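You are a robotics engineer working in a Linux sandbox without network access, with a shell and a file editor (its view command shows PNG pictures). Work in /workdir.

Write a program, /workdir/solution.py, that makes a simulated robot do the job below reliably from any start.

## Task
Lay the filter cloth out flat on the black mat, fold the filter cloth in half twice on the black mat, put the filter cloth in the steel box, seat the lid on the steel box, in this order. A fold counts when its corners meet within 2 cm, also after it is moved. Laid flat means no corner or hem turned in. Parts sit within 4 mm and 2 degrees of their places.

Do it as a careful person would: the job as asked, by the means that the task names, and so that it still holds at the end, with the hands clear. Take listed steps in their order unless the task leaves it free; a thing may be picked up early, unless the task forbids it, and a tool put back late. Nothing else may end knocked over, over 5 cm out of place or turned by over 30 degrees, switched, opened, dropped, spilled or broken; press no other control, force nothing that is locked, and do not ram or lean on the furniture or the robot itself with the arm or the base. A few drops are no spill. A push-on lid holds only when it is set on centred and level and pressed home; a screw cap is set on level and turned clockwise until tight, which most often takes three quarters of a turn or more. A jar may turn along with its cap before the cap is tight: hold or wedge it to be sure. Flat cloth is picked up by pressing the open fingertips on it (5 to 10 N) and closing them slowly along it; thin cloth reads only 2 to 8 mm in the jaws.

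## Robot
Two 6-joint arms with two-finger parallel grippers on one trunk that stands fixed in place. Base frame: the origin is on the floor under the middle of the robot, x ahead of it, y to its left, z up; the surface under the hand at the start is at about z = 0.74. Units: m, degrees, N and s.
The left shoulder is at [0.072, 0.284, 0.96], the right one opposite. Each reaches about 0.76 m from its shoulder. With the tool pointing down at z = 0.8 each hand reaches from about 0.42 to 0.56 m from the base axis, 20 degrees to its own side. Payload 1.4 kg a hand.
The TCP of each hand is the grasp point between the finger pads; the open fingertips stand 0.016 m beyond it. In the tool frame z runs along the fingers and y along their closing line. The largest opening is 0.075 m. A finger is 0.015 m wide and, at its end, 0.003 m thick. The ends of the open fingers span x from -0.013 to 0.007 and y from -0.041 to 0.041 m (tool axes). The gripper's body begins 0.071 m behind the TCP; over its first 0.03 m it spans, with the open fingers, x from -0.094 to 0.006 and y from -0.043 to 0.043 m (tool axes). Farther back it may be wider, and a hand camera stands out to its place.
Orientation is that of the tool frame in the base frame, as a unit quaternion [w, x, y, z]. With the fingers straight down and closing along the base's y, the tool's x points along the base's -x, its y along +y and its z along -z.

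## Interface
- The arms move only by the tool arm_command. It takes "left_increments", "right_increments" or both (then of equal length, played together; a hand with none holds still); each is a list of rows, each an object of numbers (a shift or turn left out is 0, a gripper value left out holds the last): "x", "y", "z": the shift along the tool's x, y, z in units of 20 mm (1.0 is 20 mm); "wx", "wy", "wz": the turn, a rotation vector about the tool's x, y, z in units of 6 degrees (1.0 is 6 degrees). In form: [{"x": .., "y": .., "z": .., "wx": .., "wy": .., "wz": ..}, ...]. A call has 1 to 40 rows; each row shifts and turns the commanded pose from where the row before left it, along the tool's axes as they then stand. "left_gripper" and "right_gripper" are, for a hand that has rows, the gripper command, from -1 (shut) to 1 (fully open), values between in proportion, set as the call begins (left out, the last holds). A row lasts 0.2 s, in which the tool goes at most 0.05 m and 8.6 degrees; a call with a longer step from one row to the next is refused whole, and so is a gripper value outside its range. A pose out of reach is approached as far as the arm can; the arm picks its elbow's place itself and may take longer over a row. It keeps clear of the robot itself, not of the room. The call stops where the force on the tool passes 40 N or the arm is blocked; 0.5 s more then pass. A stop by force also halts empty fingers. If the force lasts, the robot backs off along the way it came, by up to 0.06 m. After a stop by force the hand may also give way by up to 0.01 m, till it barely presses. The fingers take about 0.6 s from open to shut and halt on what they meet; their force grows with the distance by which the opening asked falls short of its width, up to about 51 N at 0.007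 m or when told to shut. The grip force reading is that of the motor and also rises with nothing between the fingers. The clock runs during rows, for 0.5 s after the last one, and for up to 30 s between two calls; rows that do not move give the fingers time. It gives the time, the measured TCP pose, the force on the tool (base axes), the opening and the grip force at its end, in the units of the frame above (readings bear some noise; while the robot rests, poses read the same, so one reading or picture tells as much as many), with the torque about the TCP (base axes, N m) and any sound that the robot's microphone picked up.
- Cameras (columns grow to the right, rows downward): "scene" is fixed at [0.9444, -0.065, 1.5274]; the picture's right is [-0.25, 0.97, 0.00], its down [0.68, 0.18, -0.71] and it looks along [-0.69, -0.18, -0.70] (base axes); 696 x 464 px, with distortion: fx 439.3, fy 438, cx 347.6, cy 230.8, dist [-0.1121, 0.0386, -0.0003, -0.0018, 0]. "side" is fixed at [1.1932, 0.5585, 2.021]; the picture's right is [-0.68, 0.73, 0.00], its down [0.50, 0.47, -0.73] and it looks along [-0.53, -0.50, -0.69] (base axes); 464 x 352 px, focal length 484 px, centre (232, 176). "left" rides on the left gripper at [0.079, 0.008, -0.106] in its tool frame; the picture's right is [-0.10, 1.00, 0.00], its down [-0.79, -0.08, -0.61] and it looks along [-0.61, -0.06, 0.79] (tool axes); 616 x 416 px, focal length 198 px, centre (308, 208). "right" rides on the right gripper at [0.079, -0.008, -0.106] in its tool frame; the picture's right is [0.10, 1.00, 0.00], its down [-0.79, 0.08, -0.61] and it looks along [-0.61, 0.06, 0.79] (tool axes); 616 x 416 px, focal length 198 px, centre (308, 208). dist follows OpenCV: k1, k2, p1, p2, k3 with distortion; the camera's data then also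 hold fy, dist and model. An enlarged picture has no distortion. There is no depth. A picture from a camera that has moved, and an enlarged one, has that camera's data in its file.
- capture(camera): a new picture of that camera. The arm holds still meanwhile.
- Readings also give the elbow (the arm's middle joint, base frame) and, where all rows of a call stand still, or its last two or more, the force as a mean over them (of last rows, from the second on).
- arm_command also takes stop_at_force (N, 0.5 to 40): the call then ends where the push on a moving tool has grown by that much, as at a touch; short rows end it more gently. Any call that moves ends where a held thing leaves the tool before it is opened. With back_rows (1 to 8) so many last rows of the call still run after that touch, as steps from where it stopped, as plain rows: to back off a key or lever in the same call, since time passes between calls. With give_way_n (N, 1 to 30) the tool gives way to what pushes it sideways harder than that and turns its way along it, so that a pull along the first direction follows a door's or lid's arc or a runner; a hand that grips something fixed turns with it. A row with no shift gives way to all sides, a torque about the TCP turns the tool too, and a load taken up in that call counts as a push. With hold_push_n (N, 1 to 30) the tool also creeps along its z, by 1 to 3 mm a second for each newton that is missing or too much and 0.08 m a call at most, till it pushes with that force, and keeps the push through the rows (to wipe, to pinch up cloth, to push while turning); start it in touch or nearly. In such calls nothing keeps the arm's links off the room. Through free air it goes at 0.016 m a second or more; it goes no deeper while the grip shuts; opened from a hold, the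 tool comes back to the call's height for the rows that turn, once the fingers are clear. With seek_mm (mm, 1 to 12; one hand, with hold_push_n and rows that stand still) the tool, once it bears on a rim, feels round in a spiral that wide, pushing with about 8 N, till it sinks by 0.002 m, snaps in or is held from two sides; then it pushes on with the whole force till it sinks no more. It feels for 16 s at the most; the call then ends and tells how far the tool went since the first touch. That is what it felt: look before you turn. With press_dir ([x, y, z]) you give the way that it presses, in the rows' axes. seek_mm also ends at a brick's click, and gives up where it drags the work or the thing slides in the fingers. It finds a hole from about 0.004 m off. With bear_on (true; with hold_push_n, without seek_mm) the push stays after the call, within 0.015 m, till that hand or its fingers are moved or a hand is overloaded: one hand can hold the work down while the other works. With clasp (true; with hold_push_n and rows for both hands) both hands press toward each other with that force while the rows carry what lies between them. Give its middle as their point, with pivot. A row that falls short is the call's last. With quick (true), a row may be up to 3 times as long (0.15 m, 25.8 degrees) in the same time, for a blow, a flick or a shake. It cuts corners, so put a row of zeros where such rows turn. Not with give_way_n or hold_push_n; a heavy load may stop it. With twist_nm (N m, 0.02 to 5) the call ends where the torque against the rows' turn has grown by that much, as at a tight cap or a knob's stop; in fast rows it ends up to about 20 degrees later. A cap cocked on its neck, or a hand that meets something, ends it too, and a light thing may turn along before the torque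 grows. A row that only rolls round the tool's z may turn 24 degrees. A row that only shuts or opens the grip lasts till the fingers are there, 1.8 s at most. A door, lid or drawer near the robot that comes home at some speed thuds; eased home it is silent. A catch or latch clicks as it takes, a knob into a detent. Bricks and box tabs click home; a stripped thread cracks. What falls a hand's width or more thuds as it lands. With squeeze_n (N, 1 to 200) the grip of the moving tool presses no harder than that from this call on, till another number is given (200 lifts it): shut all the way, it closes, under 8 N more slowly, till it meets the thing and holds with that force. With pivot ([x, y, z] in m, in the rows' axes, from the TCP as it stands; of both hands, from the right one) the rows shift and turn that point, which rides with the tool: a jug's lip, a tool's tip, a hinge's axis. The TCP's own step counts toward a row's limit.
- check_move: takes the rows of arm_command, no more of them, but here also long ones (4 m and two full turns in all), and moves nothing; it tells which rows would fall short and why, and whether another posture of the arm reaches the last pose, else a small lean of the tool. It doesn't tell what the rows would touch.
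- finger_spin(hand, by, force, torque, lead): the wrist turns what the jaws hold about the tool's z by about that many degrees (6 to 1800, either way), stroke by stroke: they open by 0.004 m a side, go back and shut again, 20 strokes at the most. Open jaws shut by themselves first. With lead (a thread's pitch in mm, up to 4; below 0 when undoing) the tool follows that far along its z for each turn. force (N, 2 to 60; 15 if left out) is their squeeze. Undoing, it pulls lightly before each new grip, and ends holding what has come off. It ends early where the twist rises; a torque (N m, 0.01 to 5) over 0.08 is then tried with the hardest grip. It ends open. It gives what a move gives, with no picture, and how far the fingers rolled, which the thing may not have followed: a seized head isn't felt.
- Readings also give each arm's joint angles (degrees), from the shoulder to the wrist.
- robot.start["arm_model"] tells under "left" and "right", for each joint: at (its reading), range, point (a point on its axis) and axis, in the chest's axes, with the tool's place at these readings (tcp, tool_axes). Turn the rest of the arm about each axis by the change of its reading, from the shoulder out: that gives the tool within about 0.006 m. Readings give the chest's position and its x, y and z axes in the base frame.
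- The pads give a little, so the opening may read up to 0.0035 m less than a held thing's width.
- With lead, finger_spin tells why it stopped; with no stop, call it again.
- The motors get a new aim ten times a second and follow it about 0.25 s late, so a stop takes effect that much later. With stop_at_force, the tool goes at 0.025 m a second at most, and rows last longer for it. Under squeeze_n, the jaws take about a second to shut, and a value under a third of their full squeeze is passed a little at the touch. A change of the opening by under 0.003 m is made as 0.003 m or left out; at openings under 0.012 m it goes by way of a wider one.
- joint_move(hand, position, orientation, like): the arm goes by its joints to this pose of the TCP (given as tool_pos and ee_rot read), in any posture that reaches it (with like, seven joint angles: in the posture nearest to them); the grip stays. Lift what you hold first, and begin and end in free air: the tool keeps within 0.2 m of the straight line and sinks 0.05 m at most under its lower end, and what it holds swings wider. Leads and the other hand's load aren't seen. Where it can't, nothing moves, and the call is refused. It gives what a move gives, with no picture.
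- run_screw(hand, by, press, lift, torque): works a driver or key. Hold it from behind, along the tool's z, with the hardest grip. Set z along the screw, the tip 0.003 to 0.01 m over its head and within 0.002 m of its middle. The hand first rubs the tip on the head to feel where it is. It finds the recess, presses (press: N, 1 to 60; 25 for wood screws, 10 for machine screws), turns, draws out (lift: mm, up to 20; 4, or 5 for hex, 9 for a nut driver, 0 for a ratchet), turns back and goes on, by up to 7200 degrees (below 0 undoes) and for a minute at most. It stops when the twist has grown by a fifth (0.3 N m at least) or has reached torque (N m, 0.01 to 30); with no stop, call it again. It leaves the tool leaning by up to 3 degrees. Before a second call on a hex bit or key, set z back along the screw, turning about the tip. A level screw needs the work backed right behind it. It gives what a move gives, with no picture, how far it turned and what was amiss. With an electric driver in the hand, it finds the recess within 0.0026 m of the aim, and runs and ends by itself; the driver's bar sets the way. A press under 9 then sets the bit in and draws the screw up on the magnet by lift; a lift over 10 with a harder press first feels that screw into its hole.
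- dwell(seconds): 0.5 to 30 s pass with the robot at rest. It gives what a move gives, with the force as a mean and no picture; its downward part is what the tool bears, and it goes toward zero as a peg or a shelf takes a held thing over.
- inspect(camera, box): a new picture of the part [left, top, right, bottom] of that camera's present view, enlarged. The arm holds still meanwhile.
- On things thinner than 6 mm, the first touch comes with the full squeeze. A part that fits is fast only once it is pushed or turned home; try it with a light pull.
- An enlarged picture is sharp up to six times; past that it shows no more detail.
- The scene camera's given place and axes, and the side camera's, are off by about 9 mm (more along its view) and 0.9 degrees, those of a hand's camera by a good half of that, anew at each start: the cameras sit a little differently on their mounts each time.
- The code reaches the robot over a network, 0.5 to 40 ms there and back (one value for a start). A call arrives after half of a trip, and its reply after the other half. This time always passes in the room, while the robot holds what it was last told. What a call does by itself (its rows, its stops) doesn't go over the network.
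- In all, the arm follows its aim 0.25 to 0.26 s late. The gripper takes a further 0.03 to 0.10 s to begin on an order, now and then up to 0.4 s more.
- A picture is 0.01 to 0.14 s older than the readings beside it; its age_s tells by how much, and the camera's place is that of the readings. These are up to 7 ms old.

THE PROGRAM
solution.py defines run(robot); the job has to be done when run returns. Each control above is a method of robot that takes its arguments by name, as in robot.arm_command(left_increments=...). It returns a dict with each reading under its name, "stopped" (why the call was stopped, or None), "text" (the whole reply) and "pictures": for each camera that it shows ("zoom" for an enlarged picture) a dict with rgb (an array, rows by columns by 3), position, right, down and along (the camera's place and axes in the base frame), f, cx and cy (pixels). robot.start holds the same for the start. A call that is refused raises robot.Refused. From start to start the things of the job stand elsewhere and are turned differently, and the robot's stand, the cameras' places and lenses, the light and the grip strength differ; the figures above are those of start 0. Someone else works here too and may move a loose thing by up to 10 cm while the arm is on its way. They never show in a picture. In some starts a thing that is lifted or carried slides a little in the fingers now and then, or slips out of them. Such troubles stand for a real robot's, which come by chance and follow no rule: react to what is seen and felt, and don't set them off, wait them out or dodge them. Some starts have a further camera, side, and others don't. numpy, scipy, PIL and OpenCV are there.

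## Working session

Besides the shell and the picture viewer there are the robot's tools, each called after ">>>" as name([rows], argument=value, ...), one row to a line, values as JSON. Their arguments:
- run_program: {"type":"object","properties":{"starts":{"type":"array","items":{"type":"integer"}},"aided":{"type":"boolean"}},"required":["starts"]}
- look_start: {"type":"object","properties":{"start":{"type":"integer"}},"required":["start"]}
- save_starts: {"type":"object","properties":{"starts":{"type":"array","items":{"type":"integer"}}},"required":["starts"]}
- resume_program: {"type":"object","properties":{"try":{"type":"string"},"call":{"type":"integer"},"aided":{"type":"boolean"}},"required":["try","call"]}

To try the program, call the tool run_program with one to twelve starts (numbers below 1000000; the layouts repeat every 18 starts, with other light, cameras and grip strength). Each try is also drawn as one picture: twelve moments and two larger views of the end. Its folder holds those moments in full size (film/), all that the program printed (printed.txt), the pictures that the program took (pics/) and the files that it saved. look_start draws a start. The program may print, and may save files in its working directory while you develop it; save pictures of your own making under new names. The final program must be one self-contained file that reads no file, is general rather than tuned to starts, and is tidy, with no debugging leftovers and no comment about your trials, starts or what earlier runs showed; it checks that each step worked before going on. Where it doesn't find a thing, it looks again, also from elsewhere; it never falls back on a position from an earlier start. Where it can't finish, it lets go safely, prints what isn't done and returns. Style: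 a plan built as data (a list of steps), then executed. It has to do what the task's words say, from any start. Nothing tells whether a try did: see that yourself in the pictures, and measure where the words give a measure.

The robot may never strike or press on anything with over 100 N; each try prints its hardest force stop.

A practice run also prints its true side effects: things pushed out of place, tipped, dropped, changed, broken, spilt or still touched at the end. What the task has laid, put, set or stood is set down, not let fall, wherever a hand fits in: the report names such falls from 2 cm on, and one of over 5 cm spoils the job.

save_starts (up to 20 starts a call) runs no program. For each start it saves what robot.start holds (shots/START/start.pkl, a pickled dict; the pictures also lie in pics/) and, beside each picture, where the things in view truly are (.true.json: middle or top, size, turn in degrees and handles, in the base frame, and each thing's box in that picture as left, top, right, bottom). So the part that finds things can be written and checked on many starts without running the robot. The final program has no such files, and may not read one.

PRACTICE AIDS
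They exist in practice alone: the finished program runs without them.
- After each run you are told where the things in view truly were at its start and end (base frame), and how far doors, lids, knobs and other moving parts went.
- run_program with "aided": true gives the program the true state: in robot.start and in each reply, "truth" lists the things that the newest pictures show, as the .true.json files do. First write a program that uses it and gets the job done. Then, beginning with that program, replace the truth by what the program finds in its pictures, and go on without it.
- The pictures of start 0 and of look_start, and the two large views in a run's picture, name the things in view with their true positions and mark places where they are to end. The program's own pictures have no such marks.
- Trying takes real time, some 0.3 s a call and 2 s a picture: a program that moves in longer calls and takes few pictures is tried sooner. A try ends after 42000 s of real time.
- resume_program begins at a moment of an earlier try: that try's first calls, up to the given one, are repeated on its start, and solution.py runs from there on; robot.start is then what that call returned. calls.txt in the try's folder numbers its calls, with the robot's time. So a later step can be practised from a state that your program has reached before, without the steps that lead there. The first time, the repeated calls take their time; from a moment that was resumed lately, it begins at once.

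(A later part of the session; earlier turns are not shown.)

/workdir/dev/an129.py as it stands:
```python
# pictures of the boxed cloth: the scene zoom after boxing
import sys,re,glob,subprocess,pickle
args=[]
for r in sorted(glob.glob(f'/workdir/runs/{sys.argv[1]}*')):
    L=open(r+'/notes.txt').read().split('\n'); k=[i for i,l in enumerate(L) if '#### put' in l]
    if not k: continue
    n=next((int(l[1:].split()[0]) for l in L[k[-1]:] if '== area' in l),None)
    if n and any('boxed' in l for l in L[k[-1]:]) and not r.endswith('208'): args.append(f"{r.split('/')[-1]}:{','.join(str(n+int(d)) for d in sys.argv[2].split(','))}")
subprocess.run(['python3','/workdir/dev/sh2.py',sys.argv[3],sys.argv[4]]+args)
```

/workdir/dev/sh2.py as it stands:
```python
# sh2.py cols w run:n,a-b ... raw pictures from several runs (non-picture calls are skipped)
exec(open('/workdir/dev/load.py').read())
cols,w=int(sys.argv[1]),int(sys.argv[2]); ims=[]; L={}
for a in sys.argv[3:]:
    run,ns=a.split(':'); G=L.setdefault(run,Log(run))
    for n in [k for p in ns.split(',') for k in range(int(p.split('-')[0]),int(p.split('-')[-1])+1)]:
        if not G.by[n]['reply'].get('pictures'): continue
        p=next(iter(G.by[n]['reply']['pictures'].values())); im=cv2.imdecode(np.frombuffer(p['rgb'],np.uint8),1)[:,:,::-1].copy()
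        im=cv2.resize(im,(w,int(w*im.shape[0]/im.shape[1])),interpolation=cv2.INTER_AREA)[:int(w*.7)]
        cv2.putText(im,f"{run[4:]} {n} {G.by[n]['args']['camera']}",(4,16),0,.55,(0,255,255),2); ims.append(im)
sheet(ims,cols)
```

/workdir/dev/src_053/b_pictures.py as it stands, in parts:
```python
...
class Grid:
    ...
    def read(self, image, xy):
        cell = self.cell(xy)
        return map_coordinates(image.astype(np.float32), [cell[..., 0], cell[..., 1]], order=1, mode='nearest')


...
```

```bash
cd /workdir && cat src/g_cloth_hands.py
```

```text
# ---------------------------------------------------------------- handling the cloth

CLOTH_SIDE = 0.318
LAYER = 0.002
SCOOP_OPENINGS = {1: 0.034, 2: 0.04}
SCOOP_STEPS = {1: 0.0013, 2: 0.0024}
SCOOP_LEADS = {1: 0.0, 2: 0.008}
SCOOP_DEPTH = 0.62
JAW_SPEED = 0.026
PRESS_FORCE = 2.0
HOVER = 0.09
HOLDING = 0.0011
DOUBLED = 0.00205


def side_of(hand):
    return 1 if hand.name == 'left' else -1


def upright(hand, tip, facing=None, tilt=0.0):
    """Joint angles for this place with the fingers pointing down as nearly as they can, facing so or as now."""
    way = hand.outward(tip)
    roll = np.clip(hand.q[5] if facing is None else facing - way, JOINT_LOW[5], JOINT_HIGH[5])
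    guess = np.r_[hand.joints(tip, grip_axes(way, tilt))[:5], roll]
    return hand.reach(tip, grip_axes(way + roll, tilt, way), guess, np.r_[left_of(direction(way)), 0])


def watch_pose(hand, xy):
    """A pose high by the shoulder from which the hand's camera sees this place clear of the fingers."""
    way, far = hand.outward(xy), norm(xy - hand.foot[:2])
    tilt = np.clip(np.arctan2(far - 0.13, 0.45) - rad(8), rad(12), rad(45))
    return upright(hand, at(hand.foot[:2] + 0.24 * direction(way), 0.33), way, tilt)


def park_pose(hand):
    """A pose off to the arm's own side, out of the other's way and of the cameras' view."""
    way = hand.outward((0, 0)) / 4 + side_of(hand) * rad(55)
    return upright(hand, at(hand.foot[:2] + 0.27 * direction(way), 0.3), way, rad(20))


def tipped(toward, angle):
    """The turn that tips this level direction downward."""
    return turn(np.r_[left_of(toward), 0] * angle)


class Scoop:
    """A grasp in which one finger holds the cloth down and the other sweeps a corner over the mat up against it."""

    press, aims, margin, narrowest, slide, across, thinnest = 3.0, 2, 0.006, 0.014, 0.85, 0.0, HOLDING

    def __init__(self, hand, xy, bisector, layers, swing, side, least_tilt):
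        self.hand, self.bisector, self.layers, self.least_tilt = hand, bisector, layers, least_tilt
        self.opening, self.step, self.lead = SCOOP_OPENINGS[layers], SCOOP_STEPS[layers], SCOOP_LEADS[layers]
        self.swing = swing
        self.inward = direction(heading(bisector) + self.across + swing)
        self.facing = hand.outward(xy) + wrap(heading(self.inward) + side * np.pi / 2 - hand.outward(xy))
        self.aim_at(xy)

    def aim_at(self, xy):
        """Take this as the place to be grasped, and tilt the fingers until the arm has room to spare there."""
        hand, self.xy = self.hand, xy
        for self.tilt in np.arange(self.least_tilt, rad(49), rad(2)):
            self.place()
            self.axes = grip_axes(self.facing, self.tilt)
            self.q = hand.joints(at(self.middle), self.leaning(0))
            lifted = hand.joints(at(self.pinch, 0.015), self.leaning(1))
            self.possible = hand.can_take(self.q) and joint_room(lifted) > rad(2)
            if self.possible and min(self.q[2], lifted[2]) > ELBOW_SPARE:
                break
        fingers = hand.fingers(self.q, self.opening)
        self.possible = self.possible and all(thing.gaps(fingers).min() > 0.004 for thing in hand.obstacles.values())
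        self.balls = hand.balls(self.q)
        self.cost = (self.tilt / rad(30)) ** 2 + (self.swing / rad(25)) ** 2

    def place(self):
        """Set where the open fingers come down, and where they meet."""
        heel = min(self.tilt / rad(12), 1) * 0.008 * direction(self.facing)
        self.middle = (self.xy + heel + self.inward * (self.opening / 2 - self.margin)
                       + self.opening / 2 * (self.bisector - self.inward * (self.inward @ self.bisector)))
        self.pinch = self.middle + self.opening / 2 * self.inward

    @property
    def home(self):
        """Where the shut jaws put the corner back as it lay."""
        return self.xy + SCOOP_DEPTH * self.opening * self.bisector

    def leaning(self, shut):
        """Axes that keep the outer finger on the mat and the inner one on the cloth when the jaws are so far shut."""
        return tipped(self.inward, -self.step / max((1 - shut) * self.opening, self.narrowest)) @ self.axes

    def pose(self, height, xy=None, shut=0.0):
        drop = self.step * min((1 - shut) * self.opening / self.narrowest, 1)
        tip = at(self.middle if xy is None else xy, height + 0.005 * np.sin(self.tilt) + drop / 2)
        return self.hand.reach(tip, self.leaning(shut), self.q, self.axes[:, 1])

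    def sighted(self, view, within):
        """Where a view from close by shows the place to be taken; None if it is not there."""
        outline = cloth_outline([view])
        if not len(outline.points):
            return None
        corners = [corner.handle for corner in outline.corners if corner.inward @ self.bisector > 0.3]
        places = sorted(corners, key=lambda xy: norm(xy - self.xy)) + [outline.points[outline.nearest(self.xy)]]
        return next((xy for xy in places if norm(xy - self.xy) < within), None)

    def aimed(self, view, within):
        xy = self.sighted(view, within)
        if xy is not None:
            self.aim_at(xy)
        return xy is not None

    def miss(self):
        return self.hand.tip[:2] - self.middle

    def amiss(self, rig):
        return not -0.007 < self.miss() @ self.inward < 0.004 or norm(self.miss()) > 0.008

    def sweeping(self, shares):
        """Joint aims with which the sticking joints slide the fingers to their meeting place, as the jaws shut so far."""
        hand, start = self.hand, self.hand.tip[:2]
        path = np.array([self.pose(-0.003, start + shut * (self.pinch - start), shut) for shut in shares])
        moves, usual = path[-1] - path[0], stiction(hand.q)
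        ways = np.where(np.abs(moves) > rad(0.5), np.sign(moves), np.sign(hand.aim - hand.q))
        pull = hand.bearing(np.r_[self.inward, 0])
        pull = pull * self.lead / norm(hand.pose(hand.q + pull)[0] - hand.tip)
        hand.goal, hand.load = path[-1], hand.load + pull
        return list(path + hand.load + ways * usual * np.where(ways * hand.load < 0, self.slide, 1))

    def lifting(self, stops):
        """Joint angles for stops that are so far inward of the pinch, so high, and point so far toward the cloth."""
        route = [self.hand.q]
        for inward, height, lean in stops:
            route.append(self.hand.reach(at(self.pinch + inward * self.bisector, height),
                                         tipped(self.bisector, -rad(lean)) @ self.axes, route[-1], self.axes[:, 0]))
        return route[1:]

    def hem(self, toward):
        """The heading of the corner's hem that runs more nearly that way."""
        angle = wrap(heading(toward) - heading(self.bisector))
        return heading(toward) - angle + np.copysign(np.pi / 4, angle)

    def carrying(self, hem, yaw, over, bend):
        """Axes that keep a line of this heading level, the cloth yawed, turned over about it and bent at the tips."""
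        body = left_of(direction(hem)) * np.sign(left_of(direction(hem)) @ self.bisector)
        return about_z(yaw) @ tipped(body, over) @ tipped(self.inward, bend - np.pi / 2) @ self.axes


class TipScoop(Scoop):
    """A scoop of a square corner whose tip is turned in."""

    def sighted(self, view, within):
        outline = cloth_outline([view])
        corner = outline.square_corner(outline.nearest(self.xy)) if len(outline.points) > 200 else None
        if corner and corner.doubt < 20 and norm(corner.handle - self.xy) < within:
            return corner.handle
        return super().sighted(view, within)


class EdgeScoop(Scoop):
    """A scoop of a place on the cloth's edge, the bisector standing square to it."""

    def sighted(self, view, within):
        outline = cloth_outline([view])
        xy = outline.crossing(self.xy, self.bisector) if len(outline.points) else None
        return xy if xy is not None and norm(xy - self.xy) < within else None


class Pinch(Scoop):
    """A grasp in which both fingers press on the cloth, either side of the bisector, and gather it up."""

    press, aims, across, inset = 7.0, 1, np.pi / 2, 0.05

    def place(self):
        self.middle = self.pinch = self.xy + self.inset * self.bisector
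        self.step = 0.0


class LinePinch(Pinch, EdgeScoop):
    """A pinch at the end of a printed line."""

    aims, inset = 4, 0.018

    def amiss(self, rig):
        """Whether the fingertips, where they have come down, are off the edge or off the line between them."""
        across, tip = left_of(self.bisector), self.hand.tip
        line = printed_line([rig.glance(self.hand)], tip[:2], self.bisector, (0.0, 0.02), tip[2] - MAT_Z, 0.009)
        note('   line', self.hand.name[0], None if line is None else np.array([(line - self.xy) @ across, (tip[:2] - line) @ across]))
        if line is not None:
            self.xy = self.xy + ((line - self.xy) @ across) * across
            self.place()
        return not -0.007 < self.miss() @ self.bisector < 0.004 or abs(self.miss() @ across) > 0.0015


class Straddle(Pinch):
    """A grasp in which the fingers stand on the mat, either side of a corner, and gather all its layers."""

    press, aims, inset = 4.0, 2, 0.02

    def place(self):
        super().place()
        self.opening = OPEN

    def amiss(self, rig):
        return norm(self.miss()) > 0.005


class Stroke(Scoop):
    """A press on the top layer, from which the fingertips draw it along the bisector."""

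    press, aims = 2.0, 1

    def place(self):
        self.middle = self.pinch = self.xy
        self.opening, self.step, self.lead = 0.018, 0.0, 0.0

    def draw(self, rig, length):
        """Aim farther and farther along, until the fingertips have slid so far; then lift them."""
        hand, start, ahead = self.hand, self.hand.tip[:2], length
        while (left := length - (hand.tip[:2] - start) @ self.bisector) > 0.0015 and ahead < length + 0.03:
            self.pinch, ahead = start + ahead * self.bisector, ahead + max(0.6 * left, 0.002)
            rig.command({hand: list(np.linspace(hand.aim, self.sweeping([0, 1])[-1], 4)[1:])})
            note('   drawn', np.array([(hand.tip[:2] - start) @ self.bisector, (hand.tip[:2] - start) @ left_of(self.bisector), hand.tip[2] - MAT_Z]))
        rig.line({hand: [self.pose(0.04, hand.tip[:2])]}, speed=0.08)


def scoop_options(hand, corner, layers=1, tilts=(0,), swings=(0, 15, -15, 30, -30), kind=Scoop):
    """The scoops of this corner that the hand can make, the easiest first."""
    options = [kind(hand, corner.xy, corner.inward, layers, rad(swing), side, rad(tilt))
               for swing in swings for side in (1, -1) for tilt in tilts]
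    return sorted((scoop for scoop in options if scoop.possible), key=lambda scoop: scoop.cost)


def touch_down(rig, scoops):
    """Set the open fingertips on their places, again where they miss."""
    rig.line({s.hand: [s.pose(0.024)] for s in scoops}, rows=3)
    astray, leads = scoops, dict.fromkeys(scoops, 0.0)
    for left in reversed(range(scoops[0].aims)):
        rig.line({s.hand: [s.pose(0.009, s.middle + leads[s])] for s in astray}, rows=2)
        rig.line({s.hand: [s.pose(-0.003, s.middle + leads[s])] for s in astray}, speed=0.02,
                 loads={s.hand: s.hand.bearing(-s.press * UP) for s in astray})
        note(' miss', *[np.array([s.miss() @ s.bisector, s.miss() @ left_of(s.bisector)]) for s in astray])
        astray = [s for s in astray if s.amiss(rig)]
        if not left or not astray:
            break
        leads = {s: leads[s] - 0.7 * s.miss() for s in astray}
        rig.line({s.hand: [s.pose(0.02, s.middle + leads[s])] for s in astray}, rows=2)


def sweep(rig, scoops):
    """Shut the jaws slowly while each hand follows the place where its fingers are to meet."""
    closed = JAW_SPEED * ROW_TIME * np.arange(max(s.opening for s in scoops) / JAW_SPEED / ROW_TIME + 2)
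    aims = {s.hand: s.sweeping(np.minimum(closed / s.opening, 1)) for s in scoops}
    rig.command({hand: list(np.linspace(hand.aim, path[0], 3)[1:]) for hand, path in aims.items()})
    stage_scoop('ready', scoops)
    rig.command({hand: path[1:] for hand, path in aims.items()}, **rig.set_jaws(dict.fromkeys(aims, 0.0)), squeeze_n=30)
    if max(hand.width for hand in aims) > 0.006:
        rig.rest(0.5)
    note('  swept', *[f'w{s.hand.width * 1e4:.0f} lag {(s.pinch - s.hand.tip[:2]) @ s.inward * 1e3:.0f} z{(s.hand.tip[2] - MAT_Z) * 1e3:.1f}' for s in scoops])
    stage_scoop('shut', scoops)
    for scoop in scoops:
        scoop.pinch = scoop.hand.tip[:2]
    rig.line({s.hand: [s.pose(0.016, s.pinch, 1)] for s in scoops}, speed=0.1)


def take(rig, scoops, within=0.025):
    """Look closely, set the open fingers down and sweep the cloth up; whether all hands hold it."""
    idle = {hand: park_pose(hand) for hand in rig.hands if all(s.hand is not hand for s in scoops) and hand.opening}
    for tried, steeper in enumerate((1.0, 1.4, 0.5)):
        if not rig.travel({s.hand: s.pose(HOVER) for s in scoops} | idle, openings={s.hand: s.opening for s in scoops}):
            return False
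        idle = {}
        for scoop in scoops:
            scoop.step *= steeper
            if not scoop.aimed(rig.look(scoop.hand.name), within + 0.01 * tried):
                note('aim failed')
                return False
        touch_down(rig, scoops)
        note(*[f'press {s.hand.name[0]} {(s.xy * 1e3).round()} in {np.degrees(heading(s.inward)):.0f} face {np.degrees(s.facing):.0f} tilt {np.degrees(s.tilt):.0f} z{(s.hand.tip[2] - MAT_Z) * 1e3:.0f} off {s.miss() @ s.bisector * 1e3:.0f},{s.miss() @ left_of(s.bisector) * 1e3:.0f} F{s.hand.force[2]:.0f} step {s.step * 1e3:.1f} |' for s in scoops])
        stage_scoop('down', scoops)
        sweep(rig, scoops)
        stage_scoop('held', scoops)
        scoops = [s for s in scoops if s.hand.width < s.thinnest]
        if not scoops:
            return True
        rig.line({s.hand: [s.pose(0.008, s.home, 1)] for s in scoops}, speed=0.05)
        let_go(rig, [scoop.hand for scoop in scoops])
    return False


def left_behind(rig, scoop, beyond):
    """Whether a layer sticks out so far beyond the outer finger, now that the hand has lifted the corner."""
    view, (tip, axes) = rig.glance(scoop.hand), scoop.hand.pose()
    outer = -axes[:, 1] * np.sign(scoop.axes[:2, 1] @ scoop.inward)
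    edge = largest_patch(cloth_pixels(view))[0][:, ::-1]
    stage_left(scoop, ((view.rays(edge) - unit(tip - view.place)) @ outer).max(initial=0))
    return ((view.rays(edge) - unit(tip - view.place)) @ outer > beyond).sum() > 5


def lay_back(rig, scoops):
    """Put scooped corners back where they lay."""
    rig.line({s.hand: [s.pose(0.035, s.pinch, 1), s.pose(0.01, s.home, 1)] for s in scoops}, speed=0.1)
    let_go(rig, [scoop.hand for scoop in scoops])


def let_go(rig, hands, opening=0.018):
    """Open the fingers a little and draw them back off the cloth."""
    rig.grip(dict.fromkeys(hands, opening), rows=2)
    routes = {}
    for hand in hands:
        tip, axes = hand.pose()
        routes[hand] = [hand.reach(tip - back * axes[:, 2] + up * UP, axes, hand.q)
                        for back, up in ((0.024, 0.006), (0.04, 0.03))]
    rig.line(routes, speed=0.12)


def pinch_anywhere(rig, outline):
    """Pinch the cloth up where it is deepest and a hand gets at it; that hand, or None."""
    depth = cv2.distanceTransform(np.uint8(outline.mask), cv2.DIST_L2, 3)[::12, ::12]
    cells = np.argwhere(depth > 8)
    for xy in TABLE_GRID.place(12 * cells[np.argsort(-depth[tuple(cells.T)])])[:80]:
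        hand = min(rig.hands, key=lambda hand: norm(xy - hand.foot[:2]))
        low, high = (upright(hand, at(xy, height), hand.outward(xy)) for height in (0.002, 0.12))
        clear = all(thing.gaps(hand.fingers(low, 0.04)).min() > 0.006 for thing in rig.obstacles.values())
        if clear and not rig.obstacles['lid'].outside(xy) < 0 and norm(hand.pose(low)[0] - at(xy)) < 0.006:
            rig.travel({hand: high, rig.other(hand): park_pose(rig.other(hand))}, openings={hand: 0.04})
            rig.line({hand: [upright(hand, at(xy, 0.03))]}, speed=0.12)
            rig.line({hand: [low]}, speed=0.03, loads={hand: hand.bearing(-PRESS_FORCE * UP, low)})
            rig.grip({hand: 0.0}, rows=9, squeeze_n=30)
            rig.line({hand: [high]}, speed=0.12)
            return hand if hand.width > HOLDING else None
    return None


def put_down(rig):
    """Lower whatever the hands still hold to just over the mat, and let it go."""
    for hand in rig.hands:
        if hand.opening == 0 and hand.width > HOLDING and hand.tip[2] > MAT_Z + 0.04:
            side = side_of(hand)
            place = np.clip(hand.tip[:2] * [1, side], [-0.12, 0.08], [0.05, 0.14]) * [1, side]
            rig.line({hand: [upright(hand, at(place, 0.015))]}, speed=0.15)
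        if hand.opening == 0:
            let_go(rig, [hand], 0.03)
```

```bash
cd /workdir && cat src/h_cloth_steps.py
```

```text
# ---------------------------------------------------------------- spreading

LAYING = ((0.3, 0.295, 85, -35), (0.2, 0.19, 70, -5), (0.11, 0.09, 45, 20), (0.05, 0.035, 20, 40), (0, 0.014, 0, 50))
STRAIGHTENING = ((0.008, 0.035, 20), (0.045, 0.075, 40), (0.09, 0.085, 40), (0.048, 0.072, 40), (0.016, 0.036, 40),
                 (0.007, 0.022, 40))
MOST_MENDS = 2
SHOVELLING = ((0.03, 0.04, -30), (0.03, 0.004, -30), (-0.03, 0.004, -30), (-0.04, 0.03, -30))


class Site:
    """Where the cloth is to lie: its middle, and the way that leads from its near hem to its far one."""

    def __init__(self, middle, ahead):
        self.middle, self.ahead, self.left = np.array(middle), direction(ahead), left_of(direction(ahead))

    def xy(self, ahead, left=0.0):
        return self.middle + ahead * self.ahead + left * self.left


def choose_site(rig):
    between = (rig.left.foot + rig.right.foot)[:2] / 2
    near, rightmost = (between[0] + 0.245, 0.012) if between[0] > -0.45 else (-0.205, 0.025)
    return Site((near + CLOTH_SIDE / 2, np.clip(between[1], rightmost, 0.03)), 0.0)


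class Hold:
    """A corner in the jaws, and how the hand must turn to lay the cloth ahead of it on the site."""

    def __init__(self, scoop, toward, site):
        self.scoop, self.hand, self.hem = scoop, scoop.hand, scoop.hem(toward)
        self.yaw = heading(toward) - self.hem + wrap(heading(-side_of(self.hand) * site.left) - heading(toward))
        self.flips = direction(heading(scoop.bisector) + self.yaw) @ site.ahead < 0

    def joints(self, tip, share, steep, bend, guess):
        """For the cloth turned so far to the site, falling away ahead so steeply and bent so at the fingertips."""
        over, bend = (np.pi - steep, -bend) if self.flips else (steep, bend)
        yaw = share * self.yaw
        return self.hand.reach(tip, self.scoop.carrying(self.hem, yaw, over, bend), guess,
                               np.r_[direction(self.hem + yaw), 0])

    def strain(self, site):
        """How far the wrist would fall short of keeping the hem untwisted."""
        lying = self.scoop.facing + self.yaw - self.flips * side_of(self.hand) * np.pi / 2
        hanging = lying + side_of(self.hand) * np.pi / 4
        rolls = [facing - self.hand.outward(site.xy(ahead, side_of(self.hand) * 0.14))
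                 for facing, ahead in ((hanging, 0.2), (lying, -0.15))]
        return sum((max(abs(roll) - rad(112), 0) / rad(60)) ** 2 for roll in rolls)


def best_pair(job, corners, limit):
    """The cheapest scoops of two corners, by the left hand and the right, that keep the arms apart."""
    def cost(hold):
        return hold.scoop.cost + min(hold.strain(job.site), 2.5) + 2 * (nearly_open and not hold.flips)

    nearly_open = job.cloth.area > 0.7 * CLOTH_SIDE ** 2
    choices = [[(cost(Hold(s, other.xy - corner.xy, job.site)), s) for s in scoop_options(hand, corner)]
               for hand, corner, other in zip(job.rig.hands, corners, corners[::-1])]
    pairs = sorted(((a + b, s, t) for a, s in choices[0] for b, t in choices[1]), key=lambda pair: pair[0])
    return next(((cost, [s, t]) for cost, s, t in pairs if cost < limit and gap_between(s.balls, t.balls) > 0.03),
                (np.inf, None))


def shunning(corner, shunned):
    return sum(cost for xy, cost in shunned if norm(corner.xy - xy) < 0.03)


def choose_hem(job):
    """Scoops for the two pointed places of the outline that most likely span a whole hem."""
    def corner_cost(corner):
        return min(corner.doubt, 12) / 4 + min(corner.blunt / 0.012, 1) + shunning(corner, job.shunned)

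    outline = job.cloth
    pairs = [(corner_cost(a) + corner_cost(b) + abs(norm(a.xy - b.xy) - CLOTH_SIDE + 0.01) / 0.04
              + min(outline.bulge(a.xy, b.xy) / 0.03, 2), a, b)
             for a, b in permutations(outline.corners, 2)
             if norm(a.xy - b.xy) > 0.18 and unit(a.xy - b.xy) @ job.site.left > -0.35]
    best = (np.inf, None)
    for cost, *corners in sorted(pairs, key=lambda pair: pair[0]):
        extra, scoops = best_pair(job, corners, 2 * (best[0] - cost)) if cost < best[0] else (0, None)
        if scoops:
            best = (cost + extra / 2, scoops)
    note('hem cost', float(best[0]))
    return best[1]


def choose_corner(rig, outline, shunned):
    """A scoop, by the left hand if it can, of the place of the outline that is most likely a corner."""
    options = [(min(corner.doubt, 30) / 3 + scoop.cost + 4 * (hand is rig.right) + 2 * shunning(corner, shunned), scoop)
               for corner in outline.corners for hand in rig.hands for scoop in scoop_options(hand, corner)[:1]]
    return [min(options, key=lambda option: option[0])[1]] if options else None


def trail_out(rig, site, hand):
    """Hang the cloth by one corner and trail it over the mat, which brings its other corners out."""
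    side = side_of(hand)
    start, end = site.xy(0.14, 0.02 - 0.17 * side), site.xy(-0.11, 0.03 + 0.16 * side)
    facing = hand.outward(site.middle)
    rise = [upright(hand, at((hand.tip[:2] + start) / 2, 0.28)), upright(hand, at(start, 0.46), facing)]
    fall = [upright(hand, at(start + share * (end - start), height), facing)
            for share, height in ((0.14, 0.39), (0.8, 0.09), (1, 0.012))]
    if rig.line({hand: rise}, speed=0.25) and rig.line({hand: fall}, speed=0.18):
        let_go(rig, [hand], 0.03)


def hang_and_lay(rig, site, scoops):
    """Lift the cloth by two places, draw it taut, and lay it out toward the robot; how the hands hold it."""
    left, right = rig.hands
    holds = [Hold(s, t.xy - s.xy, site) for s, t in (scoops, scoops[::-1])]
    middle, across = (left.tip + right.tip)[:2] / 2, (left.tip - right.tip)[:2]
    swing, span = wrap(heading(site.left) - heading(across)), norm(across)
    front = max(0.01 - CLOTH_SIDE / 2, 0.033 - MAT_HALF[0] - site.middle @ site.ahead)
    top = site.xy(front + 0.34)

    def lead(stops, **options):
        routes = {hand: [hand.q] for hand in rig.hands}
        for xy, width, height, share, steep, bend in stops:
            way = direction(heading(across) + share * swing)
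            for hold in holds:
                tip = at(xy + side_of(hold.hand) * width / 2 * way, height)
                routes[hold.hand].append(hold.joints(tip, share, steep(hold), bend(hold), routes[hold.hand][-1]))
        if not rig.line({hand: route[1:] for hand, route in routes.items()}, **options):
            raise Failed('a corner was lost on the way')

    def rising(share):
        return (lambda hold: np.pi / 2 * (2 - share if hold.flips else share),
                lambda hold: (1 - share) * np.pi / 2 * (-1 if hold.flips else 1) - share * rad(45))

    def fixed(steep, bend):
        return lambda hold: rad(steep), lambda hold: rad(bend)

    lead([(middle + share ** 2 * (top - middle), max(0.96 * span, share * 0.2), 0.02 + 0.32 * share ** 0.7, share,
           *rising(share ** 0.6)) for share in (0.1, 0.25, 0.5, 0.75, 1)], speed=0.22)
    for _ in range(8):
        span = norm(left.tip - right.tip)
        lead([(top, span + 0.03, 0.34, 1, *rising(1))], speed=0.05)
        if norm(left.tip - right.tip) < span + 0.018:
            break
    span = norm(left.tip - right.tip)
    note('taut', float(span), 'flips', [h.flips for h in holds], [round(np.degrees(h.yaw)) for h in holds])
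    aside = np.array([max(-0.13 - site.xy(front)[0], 0.02), 0.035]) * (span > CLOTH_SIDE + 0.035)
    lead([(site.xy(front + ahead) + aside * (1 - ahead / 0.3), span + 0.008, height, 1, *fixed(steep, bend))
          for ahead, height, steep, bend in LAYING], speed=0.16)
    stage('laid', scoops)
    return holds


def flaw(outline, site):
    """How far the outline is from the whole square lying on the mat; under 1, no hem is turned in."""
    if outline.area < 0.8 * CLOTH_SIDE ** 2:
        return np.inf
    quad = outline.quad(site.ahead)
    sides = [(a.xy, b.xy, 0.028 + 1.3 * max(a.blunt, b.blunt)) for a, b in zip(quad, quad[1:] + quad[:1])]
    note('quad', 'sides', np.array([norm(a - b) for a, b, _ in sides]), 'bulge', np.array([outline.bulge(*side) for side in sides]), 'blunt', np.array([c.blunt for c in quad]), 'angle', [round(np.degrees(c.angle)) for c in quad])
    return max([(1 - outline.area / CLOTH_SIDE ** 2) / 0.04]
               + [max(c.blunt / 0.042, (np.abs(c.xy) - MAT_HALF).max() / 0.02) for c in quad]
               + [max((CLOTH_SIDE - norm(a - b)) / 0.016, outline.bulge(a, b, skip) / 0.012) for a, b, skip in sides])


def missing_tip(job, corner):
    """How much of the corner's tip is missing, judged by how wide it ends in enlarged pictures."""
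    rig, spot, missing = job.rig, [at(corner.xy + 0.025 * corner.inward)], []
    for view in [rig.zoom(view, spot, 0.065) for view in job.views if view.camera in HANDS] + rig.fixed_views(spot, 0.065):
        points = cloth_outline([view]).points - corner.xy
        points = points[norm(points, axis=1) < 0.035]
        if len(points) > 30:
            depth, aside = points @ corner.inward, points @ left_of(corner.inward)
            missing.append(np.mean([np.ptp(aside[depth < depth.min() + cut]) / 2 - cut for cut in (0.002, 0.004, 0.006)]))
    stage_tip(job, corner, missing)
    return np.median(missing) if missing and corner.blunt < 0.016 else corner.blunt


def mends(job, corner):
    return sum(norm(corner.xy - xy) < 0.06 for xy in job.mended)


def turned_tips(job):
    """The corners of the open cloth whose tips stand up or are turned in, the near ones first."""
    if job.tips is None:
        quad = job.cloth.quad(job.site.ahead)
        missing = [missing_tip(job, corner) for corner in quad]
        short = [max(part, corner.blunt - 0.005) for corner, part in zip(quad, missing)]
        slack = 0.0007 * job.tries[flatten_tips]
        job.tips = [quad[k] for k in (0, 3, 1, 2)
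                    if missing[k] > 0.0072 + slack or k in (0, 3) and not mends(job, quad[k]) and short[k] > 0.0052 + slack]
    return job.tips


def lies_open(job):
    return flaw(job.cloth, job.site) < min(0.8 + 0.05 * job.tries[spread_cloth], 1.3)


def lies_flat(job):
    return lies_open(job) and not turned_tips(job)


def lay_by(job, scoops):
    """Take the cloth by these two places and lay it out; whether it could be taken."""
    rig, site = job.rig, job.site
    if not take(rig, scoops, 0.035):
        return False
    doubled = [hold for hold in hang_and_lay(rig, site, scoops) if hold.hand.width > DOUBLED]
    job.mended, job.shovelled = MOST_MENDS * [hold.hand.tip[:2] for hold in doubled if not hold.flips], False
    job.shunned = [(hand.tip[:2], 1.0) for hand in rig.hands]
    let_go(rig, rig.hands)
    return True


def spread_cloth(job):
    """One round of spreading: lay the cloth out by a hem or, where none shows, trail it out by a corner."""
    rig, site, outline = job.rig, job.site, job.cloth
    if not len(outline.points):
        raise Failed('the cloth is not in view')
    heap = outline.area < 0.035 and np.ptp(outline.points, axis=0).max() < 0.27 or outline.middle[1] > 0.2
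    stuck = job.lays >= 3 and outline.area < 0.9 * CLOTH_SIDE ** 2
    scoops = not heap and not stuck and choose_hem(job) or choose_corner(rig, outline, job.shunned)
    if not scoops or job.misses >= 3:
        hand, job.shunned, job.lays, job.misses = pinch_anywhere(rig, outline), [], 0, 0
        return hand and trail_out(rig, site, hand)
    if len(scoops) == 2 and lay_by(job, scoops):
        job.lays, job.misses = job.lays + 1, 0
    elif len(scoops) == 1 and take(rig, scoops, 0.035):
        trail_out(rig, site, scoops[0].hand)
        job.shunned, job.lays, job.misses = [], 0, 0
    else:
        job.shunned, job.misses = job.shunned + [(scoop.xy, 3.0) for scoop in scoops], job.misses + 1


def straighten_tip(job, corner):
    """Scoop up a tip that is turned up and in, let the cloth's weight bend it back, and lay it down again."""
    rig = job.rig
    options = [scoop for hand in rig.hands for scoop in scoop_options(hand, corner, kind=TipScoop)]
    scoop = min(options, key=lambda scoop: scoop.cost, default=None)
    job.mended.append(corner.xy)
    if not scoop or not take(rig, [scoop], 0.025):
        raise Failed('the tip cannot be taken')
    doubled = scoop.hand.width > DOUBLED
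    rig.line({scoop.hand: scoop.lifting(STRAIGHTENING)}, speed=0.12)
    stage('mended', [scoop])
    let_go(rig, [scoop.hand])
    if doubled and not job.shovelled:
        job.shovelled = True
        stage_snap('before shovel', scoop.hand)
        rig.line({scoop.hand: scoop.lifting(SHOVELLING)}, speed=0.07, openings={scoop.hand: 0.0})


def turn_over(job):
    """Lay the open cloth out anew by its far corners."""
    scoops = best_pair(job, job.cloth.quad(job.site.ahead)[1:3], np.inf)[1] or choose_hem(job)
    if not scoops or not lay_by(job, scoops):
        raise Failed('the cloth cannot be turned over')


def flatten_tips(job):
    """Straighten a near tip; one that is far or tucked under is got at by turning the cloth over."""
    for corner in turned_tips(job):
        near = (corner.xy - job.cloth.middle) @ job.site.ahead < 0
        if near and mends(job, corner) < MOST_MENDS:
            return straighten_tip(job, corner)
    return turn_over(job)


# ---------------------------------------------------------------- folding

End = namedtuple('End', 'xy inward')
HANG_HEIGHT = 0.178
SAGGING = np.array([1, 1.06])
TRAILING = ((0.255, 0.164, -5, 45), (0.23, 0.148, -5, 42), (0.175, 0.135, -5, 40), (0.12, 0.113, -5, 40),
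            (0.072, 0.08, -5, 45), (0.025, 0.03, 0, 48), (0, 0.012, 0, 50))


def line_ends(job, along):
    """The two ends of the printed line that halves the cloth and runs about that way, the one behind first."""
    along, middle = job.cloth.squared(along), cv2.minAreaRect(np.float32(job.cloth.points))[0]
    half = np.ptp(job.cloth.points @ along) / 2
    places = [printed_line(job.views, middle - half * way, way, (0.02, 0.06), LAYER, 0.025) for way in (along, -along)]
    if any(xy is None for xy in places):
        raise Failed('the line to fold on does not show')
    along = unit(places[1] - places[0])
    return [End(job.cloth.crossing(xy, along), way) for xy, way in zip(places, (along, -along))]


def line_pinch(hand, end, ahead, tilt):
    """A pinch of this end of the line, the fingers pointing ahead by this tilt at least; or None."""
    options = scoop_options(hand, end, 1, (tilt,), (0,), LinePinch)
    return next((pinch for pinch in options if direction(pinch.facing) @ ahead > 0), None)


def lead_line(rig, grips, way, stops, speed):
    """Lead the pinches through stops that give each its place, its height and how far it points against the way."""
    routes = {grip.hand: [grip.hand.q] for grip in grips}
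    for stop in stops:
        for grip, (xy, height, trailing) in zip(grips, stop):
            axes = tipped(way, rad(trailing)) @ about_z(wrap(heading(way) - heading(grip.inward), np.pi)) @ grip.axes
            routes[grip.hand].append(grip.hand.reach(at(xy, height), axes, routes[grip.hand][-1], np.r_[left_of(way), 0]))
    went = rig.line({hand: route[1:] for hand, route in routes.items()}, speed)
    if not went and len(stops) > 1 or min(hand.width for hand in routes) < HOLDING:
        raise Failed('the cloth was lost on the way')


def folding_place(job):
    """Where the middle of the cloth is to lie once folded: ahead between the arms, and clear of the box."""
    site, between = job.site, (job.rig.left.foot + job.rig.right.foot)[:2] / 2
    clear = np.clip(0.333 - (between - job.box.middle) @ site.left, 0, 0.05)
    return site.xy(-0.003, (between - site.middle) @ site.left + clear)


def line_grips(job):
    """The side that the cloth is best laid down toward, and the near and the far pinch for that."""
    rig, ahead, place = job.rig, job.site.ahead, folding_place(job)
    near_end, far_end = line_ends(job, ahead)
    plans = []
    for hand in rig.hands:
        grips = [line_pinch(rig.other(hand), near_end, ahead, 6), line_pinch(hand, far_end, ahead, 36)]
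        cost = norm(far_end.xy - hand.foot[:2]) + 2 * norm(place - hand.foot[:2]) - 10 * limp_side(job, side_of(hand))
        plans += [(cost, side_of(hand), grips)] if all(grips) else []
    if not plans:
        raise Failed('the line is out of reach')
    return min(plans, key=lambda plan: plan[0])[1:]


def limp_side(job, side):
    """Whether the near corner on this side lies on the limp diagonal, whose tips are the easier to get under."""
    return side * sum(twill(view, job.cloth, job.site.ahead) for view in job.views if view.camera not in HANDS) <= 0


def lies_ready(job):
    """Whether the cloth lies flat, and so that the first fold can bring a limp corner lowest."""
    if not lies_flat(job):
        return False
    with suppress(Failed):
        return job.tries[turn_over] >= 2 or limp_side(job, line_grips(job)[0])
    return True


def draw_even(rig, hand, place):
    """Draw the top layer toward the fold here, as it comes to lie too far out where the fingers stood upright."""
    for stroke in scoop_options(hand, place, 2, (0,), (0,), Stroke)[:1]:
        rig.travel({hand: stroke.pose(0.04)})
        stage_stroke(stroke)
        touch_down(rig, [stroke])
        stroke.draw(rig, 0.007)


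def fold_once(job):
    """Lift the cloth by its middle line, so that both halves hang from it, and lay them down on one side."""
    rig, ahead, (side, (near, far)) = job.rig, job.site.ahead, line_grips(job)
    grips, way, job.hem_side, job.setbacks = [near, far], side * job.site.left, -side, 0
    note('  limp', limp_side(job, 1), stage_limpness(job) > 0, 'hem', job.hem_side, 'plans', 1)
    if not take(rig, [far], 0.015):
        raise Failed('the line cannot be taken')
    lead_line(rig, [far], way, [[(far.pinch, 0.02, 40)]], 0.1)
    if not take(rig, [near], 0.015):
        raise Failed('the line cannot be taken')
    start = np.array([near.pinch, far.pinch])
    end = folding_place(job) + CLOTH_SIDE / 4 * way
    halves = np.outer([-0.5, 0.5], ahead)
    top = end - TRAILING[0][0] * way + norm(start[1] - start[0]) * halves
    lead_line(rig, grips, way, [zip(start + share * (top - start), rise * HANG_HEIGHT * SAGGING, (-12, 42))
                                for share, rise in ((0.05, 0.4), (0.25, 0.8), (0.5, 1), (0.9, 1))], 0.16)
    lead_line(rig, grips, way, [zip(top + 0.02 * halves, TRAILING[0][1] * SAGGING, TRAILING[0][2:])], 0.05)
    span = (far.hand.tip - near.hand.tip)[:2] @ ahead + 0.004
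    note('  span', np.array([norm(start[1] - start[0]), span]))
    stage('hanging', grips, 0.17)
    lead_line(rig, grips, way, [zip(end - back * way + span * halves, height * SAGGING, trailing)
                                for back, height, *trailing in TRAILING[1:]], 0.12)
    stage('laid', grips, 0.17)
    spot = near.hand.tip[:2] + 0.02 * ahead - 0.045 * way
    let_go(rig, rig.hands)
    draw_even(rig, near.hand, End(spot, way))


FOLD_INSETS = {True: np.array([0.009, 0.0165]), False: np.array([0.015, 0.0175])}
FOLD_ARC = ((0.045, 0.075), (0.12, 0.21), (0.3, 0.35), (0.5, 0.39), (0.68, 0.33), (0.83, 0.2), (0.95, 0.06), (1, 0))


def fold_route(scoop, other, end, arc=FOLD_ARC):
    """Joint angles that carry a scooped corner over to this place, and how badly the arm manages that."""
    hand, hem = scoop.hand, scoop.hem(other.xy - scoop.xy)
    along = direction(hem)
    start = scoop.pinch - 0.004 * scoop.inward
    route, strain = [scoop.q], 0.0
    for share, rise in arc:
        tip = at(start + share * (end - start), 0.015 + rise * norm(end - start))
        over = np.pi - 2 * np.arctan2(rise, share)
        relief = turn([0, scoop.tilt * (0.35 * np.sin(over) + 0.3 * over / np.pi), 0])
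        axes = scoop.carrying(hem, 0, over, np.pi / 2 - over * 135 / 180) @ relief
        route.append(hand.reach(tip, axes, route[-1], np.r_[along, 0]))
        place, actual = hand.pose(route[-1])
        strain = max(strain, norm(place - tip) / 0.002 + norm((axes.T - actual.T) @ np.r_[along, 0]) / 0.3)
    return route[1:], strain + norm(turn_vector(axes.T @ actual)) / rad(30)


def plan_fold(rig, corners, goals):
    """The cost and the scoops, by the left hand and the right, that best carry the corners onto the goals."""
    choices = []
    for hand, corner, other, goal in zip(rig.hands, corners, corners[::-1], goals):
        choices.append([])
        for scoop in scoop_options(hand, corner, 2, (0, 24), (0,)) or scoop_options(hand, corner, 2):
            route, strain = fold_route(scoop, other, goal, FOLD_ARC[1::2])
            stops = np.array([scoop.pose(HOVER), scoop.q] + route)
            between = interp1d(range(len(stops)), stops, axis=0)(np.linspace(0, len(stops) - 1, 2 * len(stops) - 1))
            choices[-1].append((scoop.cost + strain, scoop, [hand.balls(q) for q in between]))
    plans = [(a + b + max(0.03 - min(map(gap_between, left_balls, right_balls)), 0) / 0.005, [s, t])
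             for a, s, left_balls in choices[0] for b, t, right_balls in choices[1]]
    return min(plans, key=lambda plan: plan[0], default=(np.inf, None))


def folded_corners(job):
    """The corners of the folded cloth, near-left, far-left, far-right and near-right, with the ways into them."""
    ahead = job.cloth.squared(job.site.ahead)
    return [End(corner.xy, -unit(a * ahead + b * left_of(ahead)))
            for corner, (a, b) in zip(job.cloth.quad(ahead), QUADRANTS)]


def fold_again(job):
    """Scoop up the two far corners and carry them over onto the near ones."""
    rig, ahead = job.rig, job.cloth.squared(job.site.ahead)
    near_left, far_left, far_right, near_right = folded_corners(job)
    goals = [corner.xy + FOLD_INSETS[side == job.hem_side] @ [ahead, -side * left_of(ahead)]
             for corner, side in ((near_left, 1), (near_right, -1))]
    cost, scoops = plan_fold(rig, (far_left, far_right), goals)
    note('fold plan', float(cost), *goals)
    if not scoops:
        raise Failed('the corners are out of reach')
    loose = scoops[job.hem_side < 0]
    loose.thinnest = DOUBLED
    if not take(rig, scoops, 0.02):
        raise Failed('the corners cannot be taken')
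    routes = {s.hand: fold_route(s, t, goal)[0] for s, t, goal in zip(scoops, scoops[::-1], goals)}
    lifted = rig.line({hand: route[:2] for hand, route in routes.items()}, speed=0.12)
    if not lifted or left_behind(rig, loose, 0.13):
        lay_back(rig, scoops)
        raise Spoilt('a layer was left behind')
    if not rig.line({hand: route[2:] for hand, route in routes.items()}, speed=0.12):
        raise Spoilt('a corner was lost on the way')
    rig.settle(rig.hands)
    stage_fold('end', scoops)
    let_go(rig, rig.hands)


def has_shape(outline, short, long):
    """Whether the outline fills a rectangle with these sides; a flap that is off makes it wider or leaves it gaps."""
    if not len(outline.points):
        return False
    sides = sorted(cv2.minAreaRect(np.float32(outline.points))[1])
    note('shape', np.array(sides), 'fill', outline.area / (short * long))
    return sides[0] < short + 0.012 and sides[1] < 1.04 * long + 0.009 and outline.area > 0.84 * short * long


def on_mat(outline):
    return (np.abs(outline.middle) < MAT_HALF).all()


def folded_once(job):
    return job.setbacks < 3 and has_shape(job.cloth, CLOTH_SIDE / 2, CLOTH_SIDE) and on_mat(job.cloth)


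def folded_twice(job):
    return job.setbacks < 3 and has_shape(job.cloth, CLOTH_SIDE / 2, CLOTH_SIDE / 2) and on_mat(job.cloth)
```

```bash
cd /workdir && python3 - <<'E'
import re
s=open('dev/an129.py').read()
s=s.replace("if n: args","if n and any('boxed' in l for l in L[k[-1]:]) and not r.endswith('208'): args")
open('dev/an129.py','w').write(s)
E
python3 dev/an129.py 053 2,3 6 320; cat dev/build.py; cat dev/spy.py 2>/dev/null | head -120; ls dev | head -300 | tr '\n' ' '; nproc
```

```text
# build.py exp.py [run_dir call]...  -> dev solution ; build.py final -> final solution
import sys,glob,pickle,base64,zlib
src=''.join(open(f).read() for f in sorted(glob.glob('/workdir/src/[a-y]_*.py')))
if sys.argv[1]=='final':
    out=''.join(l for l in (src+open('/workdir/src/z_run.py').read()).splitlines(True) if not l.lstrip().startswith(('note(','stage(','stage_')))
else:
    res=None
    if len(sys.argv)>2:
        R=[]
        for run,n in zip(sys.argv[2::2],map(int,sys.argv[3::2])):
            D=pickle.load(open(f'/workdir/runs/{run}/log.pkl','rb'))
            st={k:v for k,v in D['start'].items() if k not in('pictures','text')}; T={t['name']:t for t in st.get('truth') or []}
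            for e in D['log']:
                if e['n']<=n: st.update({k:v for k,v in e['reply'].items() if k not in('pictures','text')}); T.update({t['name']:t for t in e['reply'].get('truth') or []})
            st['truth']=list(T.values())
            if 'mat' not in st: st['mat']=next((t for t in D['start'].get('truth',[]) if t['name']=='black mat'),None)
            R.append((n,D['states'][n],st))
        res=base64.b64encode(zlib.compress(pickle.dumps(R))).decode()
    out=src+open('/workdir/dev/harness.py').read()+f'RESUME={res!r}\n'+open('/workdir/dev/xl.py').read()+open('/workdir/dev/xc.py').read()+open('/workdir/dev/xs.py').read()+open(sys.argv[1]).read()
compile(out,'s','exec');open('/workdir/solution.py','w').write(out)
an1.py an10.py an100.py an101.py an102.py an103.py an104.py an105.py an106.py an107.py an108.py an109.py an11.py an110.py an111.py an112.py an113.py an114.py an115.py an12.py an120.py an121.py an122.py an123.py an124.py an125.py an126.py an127.py an128.py an129.py an13.py an14.py an15.py an16.py an17.py an18.py an19.py an2.py an20.py an21.py an22.py an23.py an24.py an25.py an26.py an27.py an28.py an29.py an3.py an30.py an31.py an32.py an33.py an34.py an35.py an36.py an37.py an38.py an4.py an40.py an41.py an42.py an43.py an44.py an45.py an46.py an47.py an48.py an49.py an5.py an50.py an51.py an52.py an53.py an54.py an55.py an56.py an57.py an58.py an59.py an6.py an60.py an61.py an62.py an63.py an64.py an65.py an66.py an67.py an68.py an69.py an7.py an70.py an71.py an72.py an73.py an74.py an75.py an76.py an77.py an78.py an79.py an8.py an80.py an81.py an82.py an83.py an84.py an85.py an86.py an87.py an88.py an89.py an9.py an90.py an91.py an92.py an93.py an94.py an95.py an96.py an97.py an98.py an99.py base0.py build.py caldata.pkl calls.py calres.pkl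 cond.py cross.pkl dry.py dry15.py dry16.py dry18.py dry19.py dry20.py dry21.py dry22.py e1.py e200.py ed.py f1feas.py f2c f2l.py f2views.pkl fake.py fc folds.pkl harness.py i_box_swing.py k1.py k2.py k3.py k4.py k5.py k6.py k7.py k8.py k9.py kin.py last.sh lay.py limits.pkl load.py m_scene0.png m_scene1.png m_scene2.png mean_left.png mean_right.png mont.py multi.pkl open_a.pkl open_b.pkl open_c.pkl order.py p1.py p2.py p3.py pl.py pl2.py pn.py q1.py q2.py q3.py q4.py q5.py q6.py scoops.pkl sh.py sh2.py shp.py sol_030.py solution_x17.py src_026 src_029 src_030 src_032 src_033 src_034 src_035 src_036 src_037 src_038 src_039 src_040 src_041 src_048 src_053 src_corner_folds src_hang_f2 t.png t1.png t2.png tile.py tips.pkl tk.py tk2.py tow.py tr.py vis0.py x1.py x10.py x11.py x12.py x13.py x14.py x15.py x16.py x17.py x18.py x19.py x2.py x20.py x21.py x22.py x23.py x24.py x25.py x26.py x27.py x28.py x29.py x3.py x30.py x31.py x32.py x33.py x34.py x35.py x4.py x5.py x6.py x7.py x8.py x9.py xc.py xh.py xk.py xl.py xp.py xs.py xt.py 2
```

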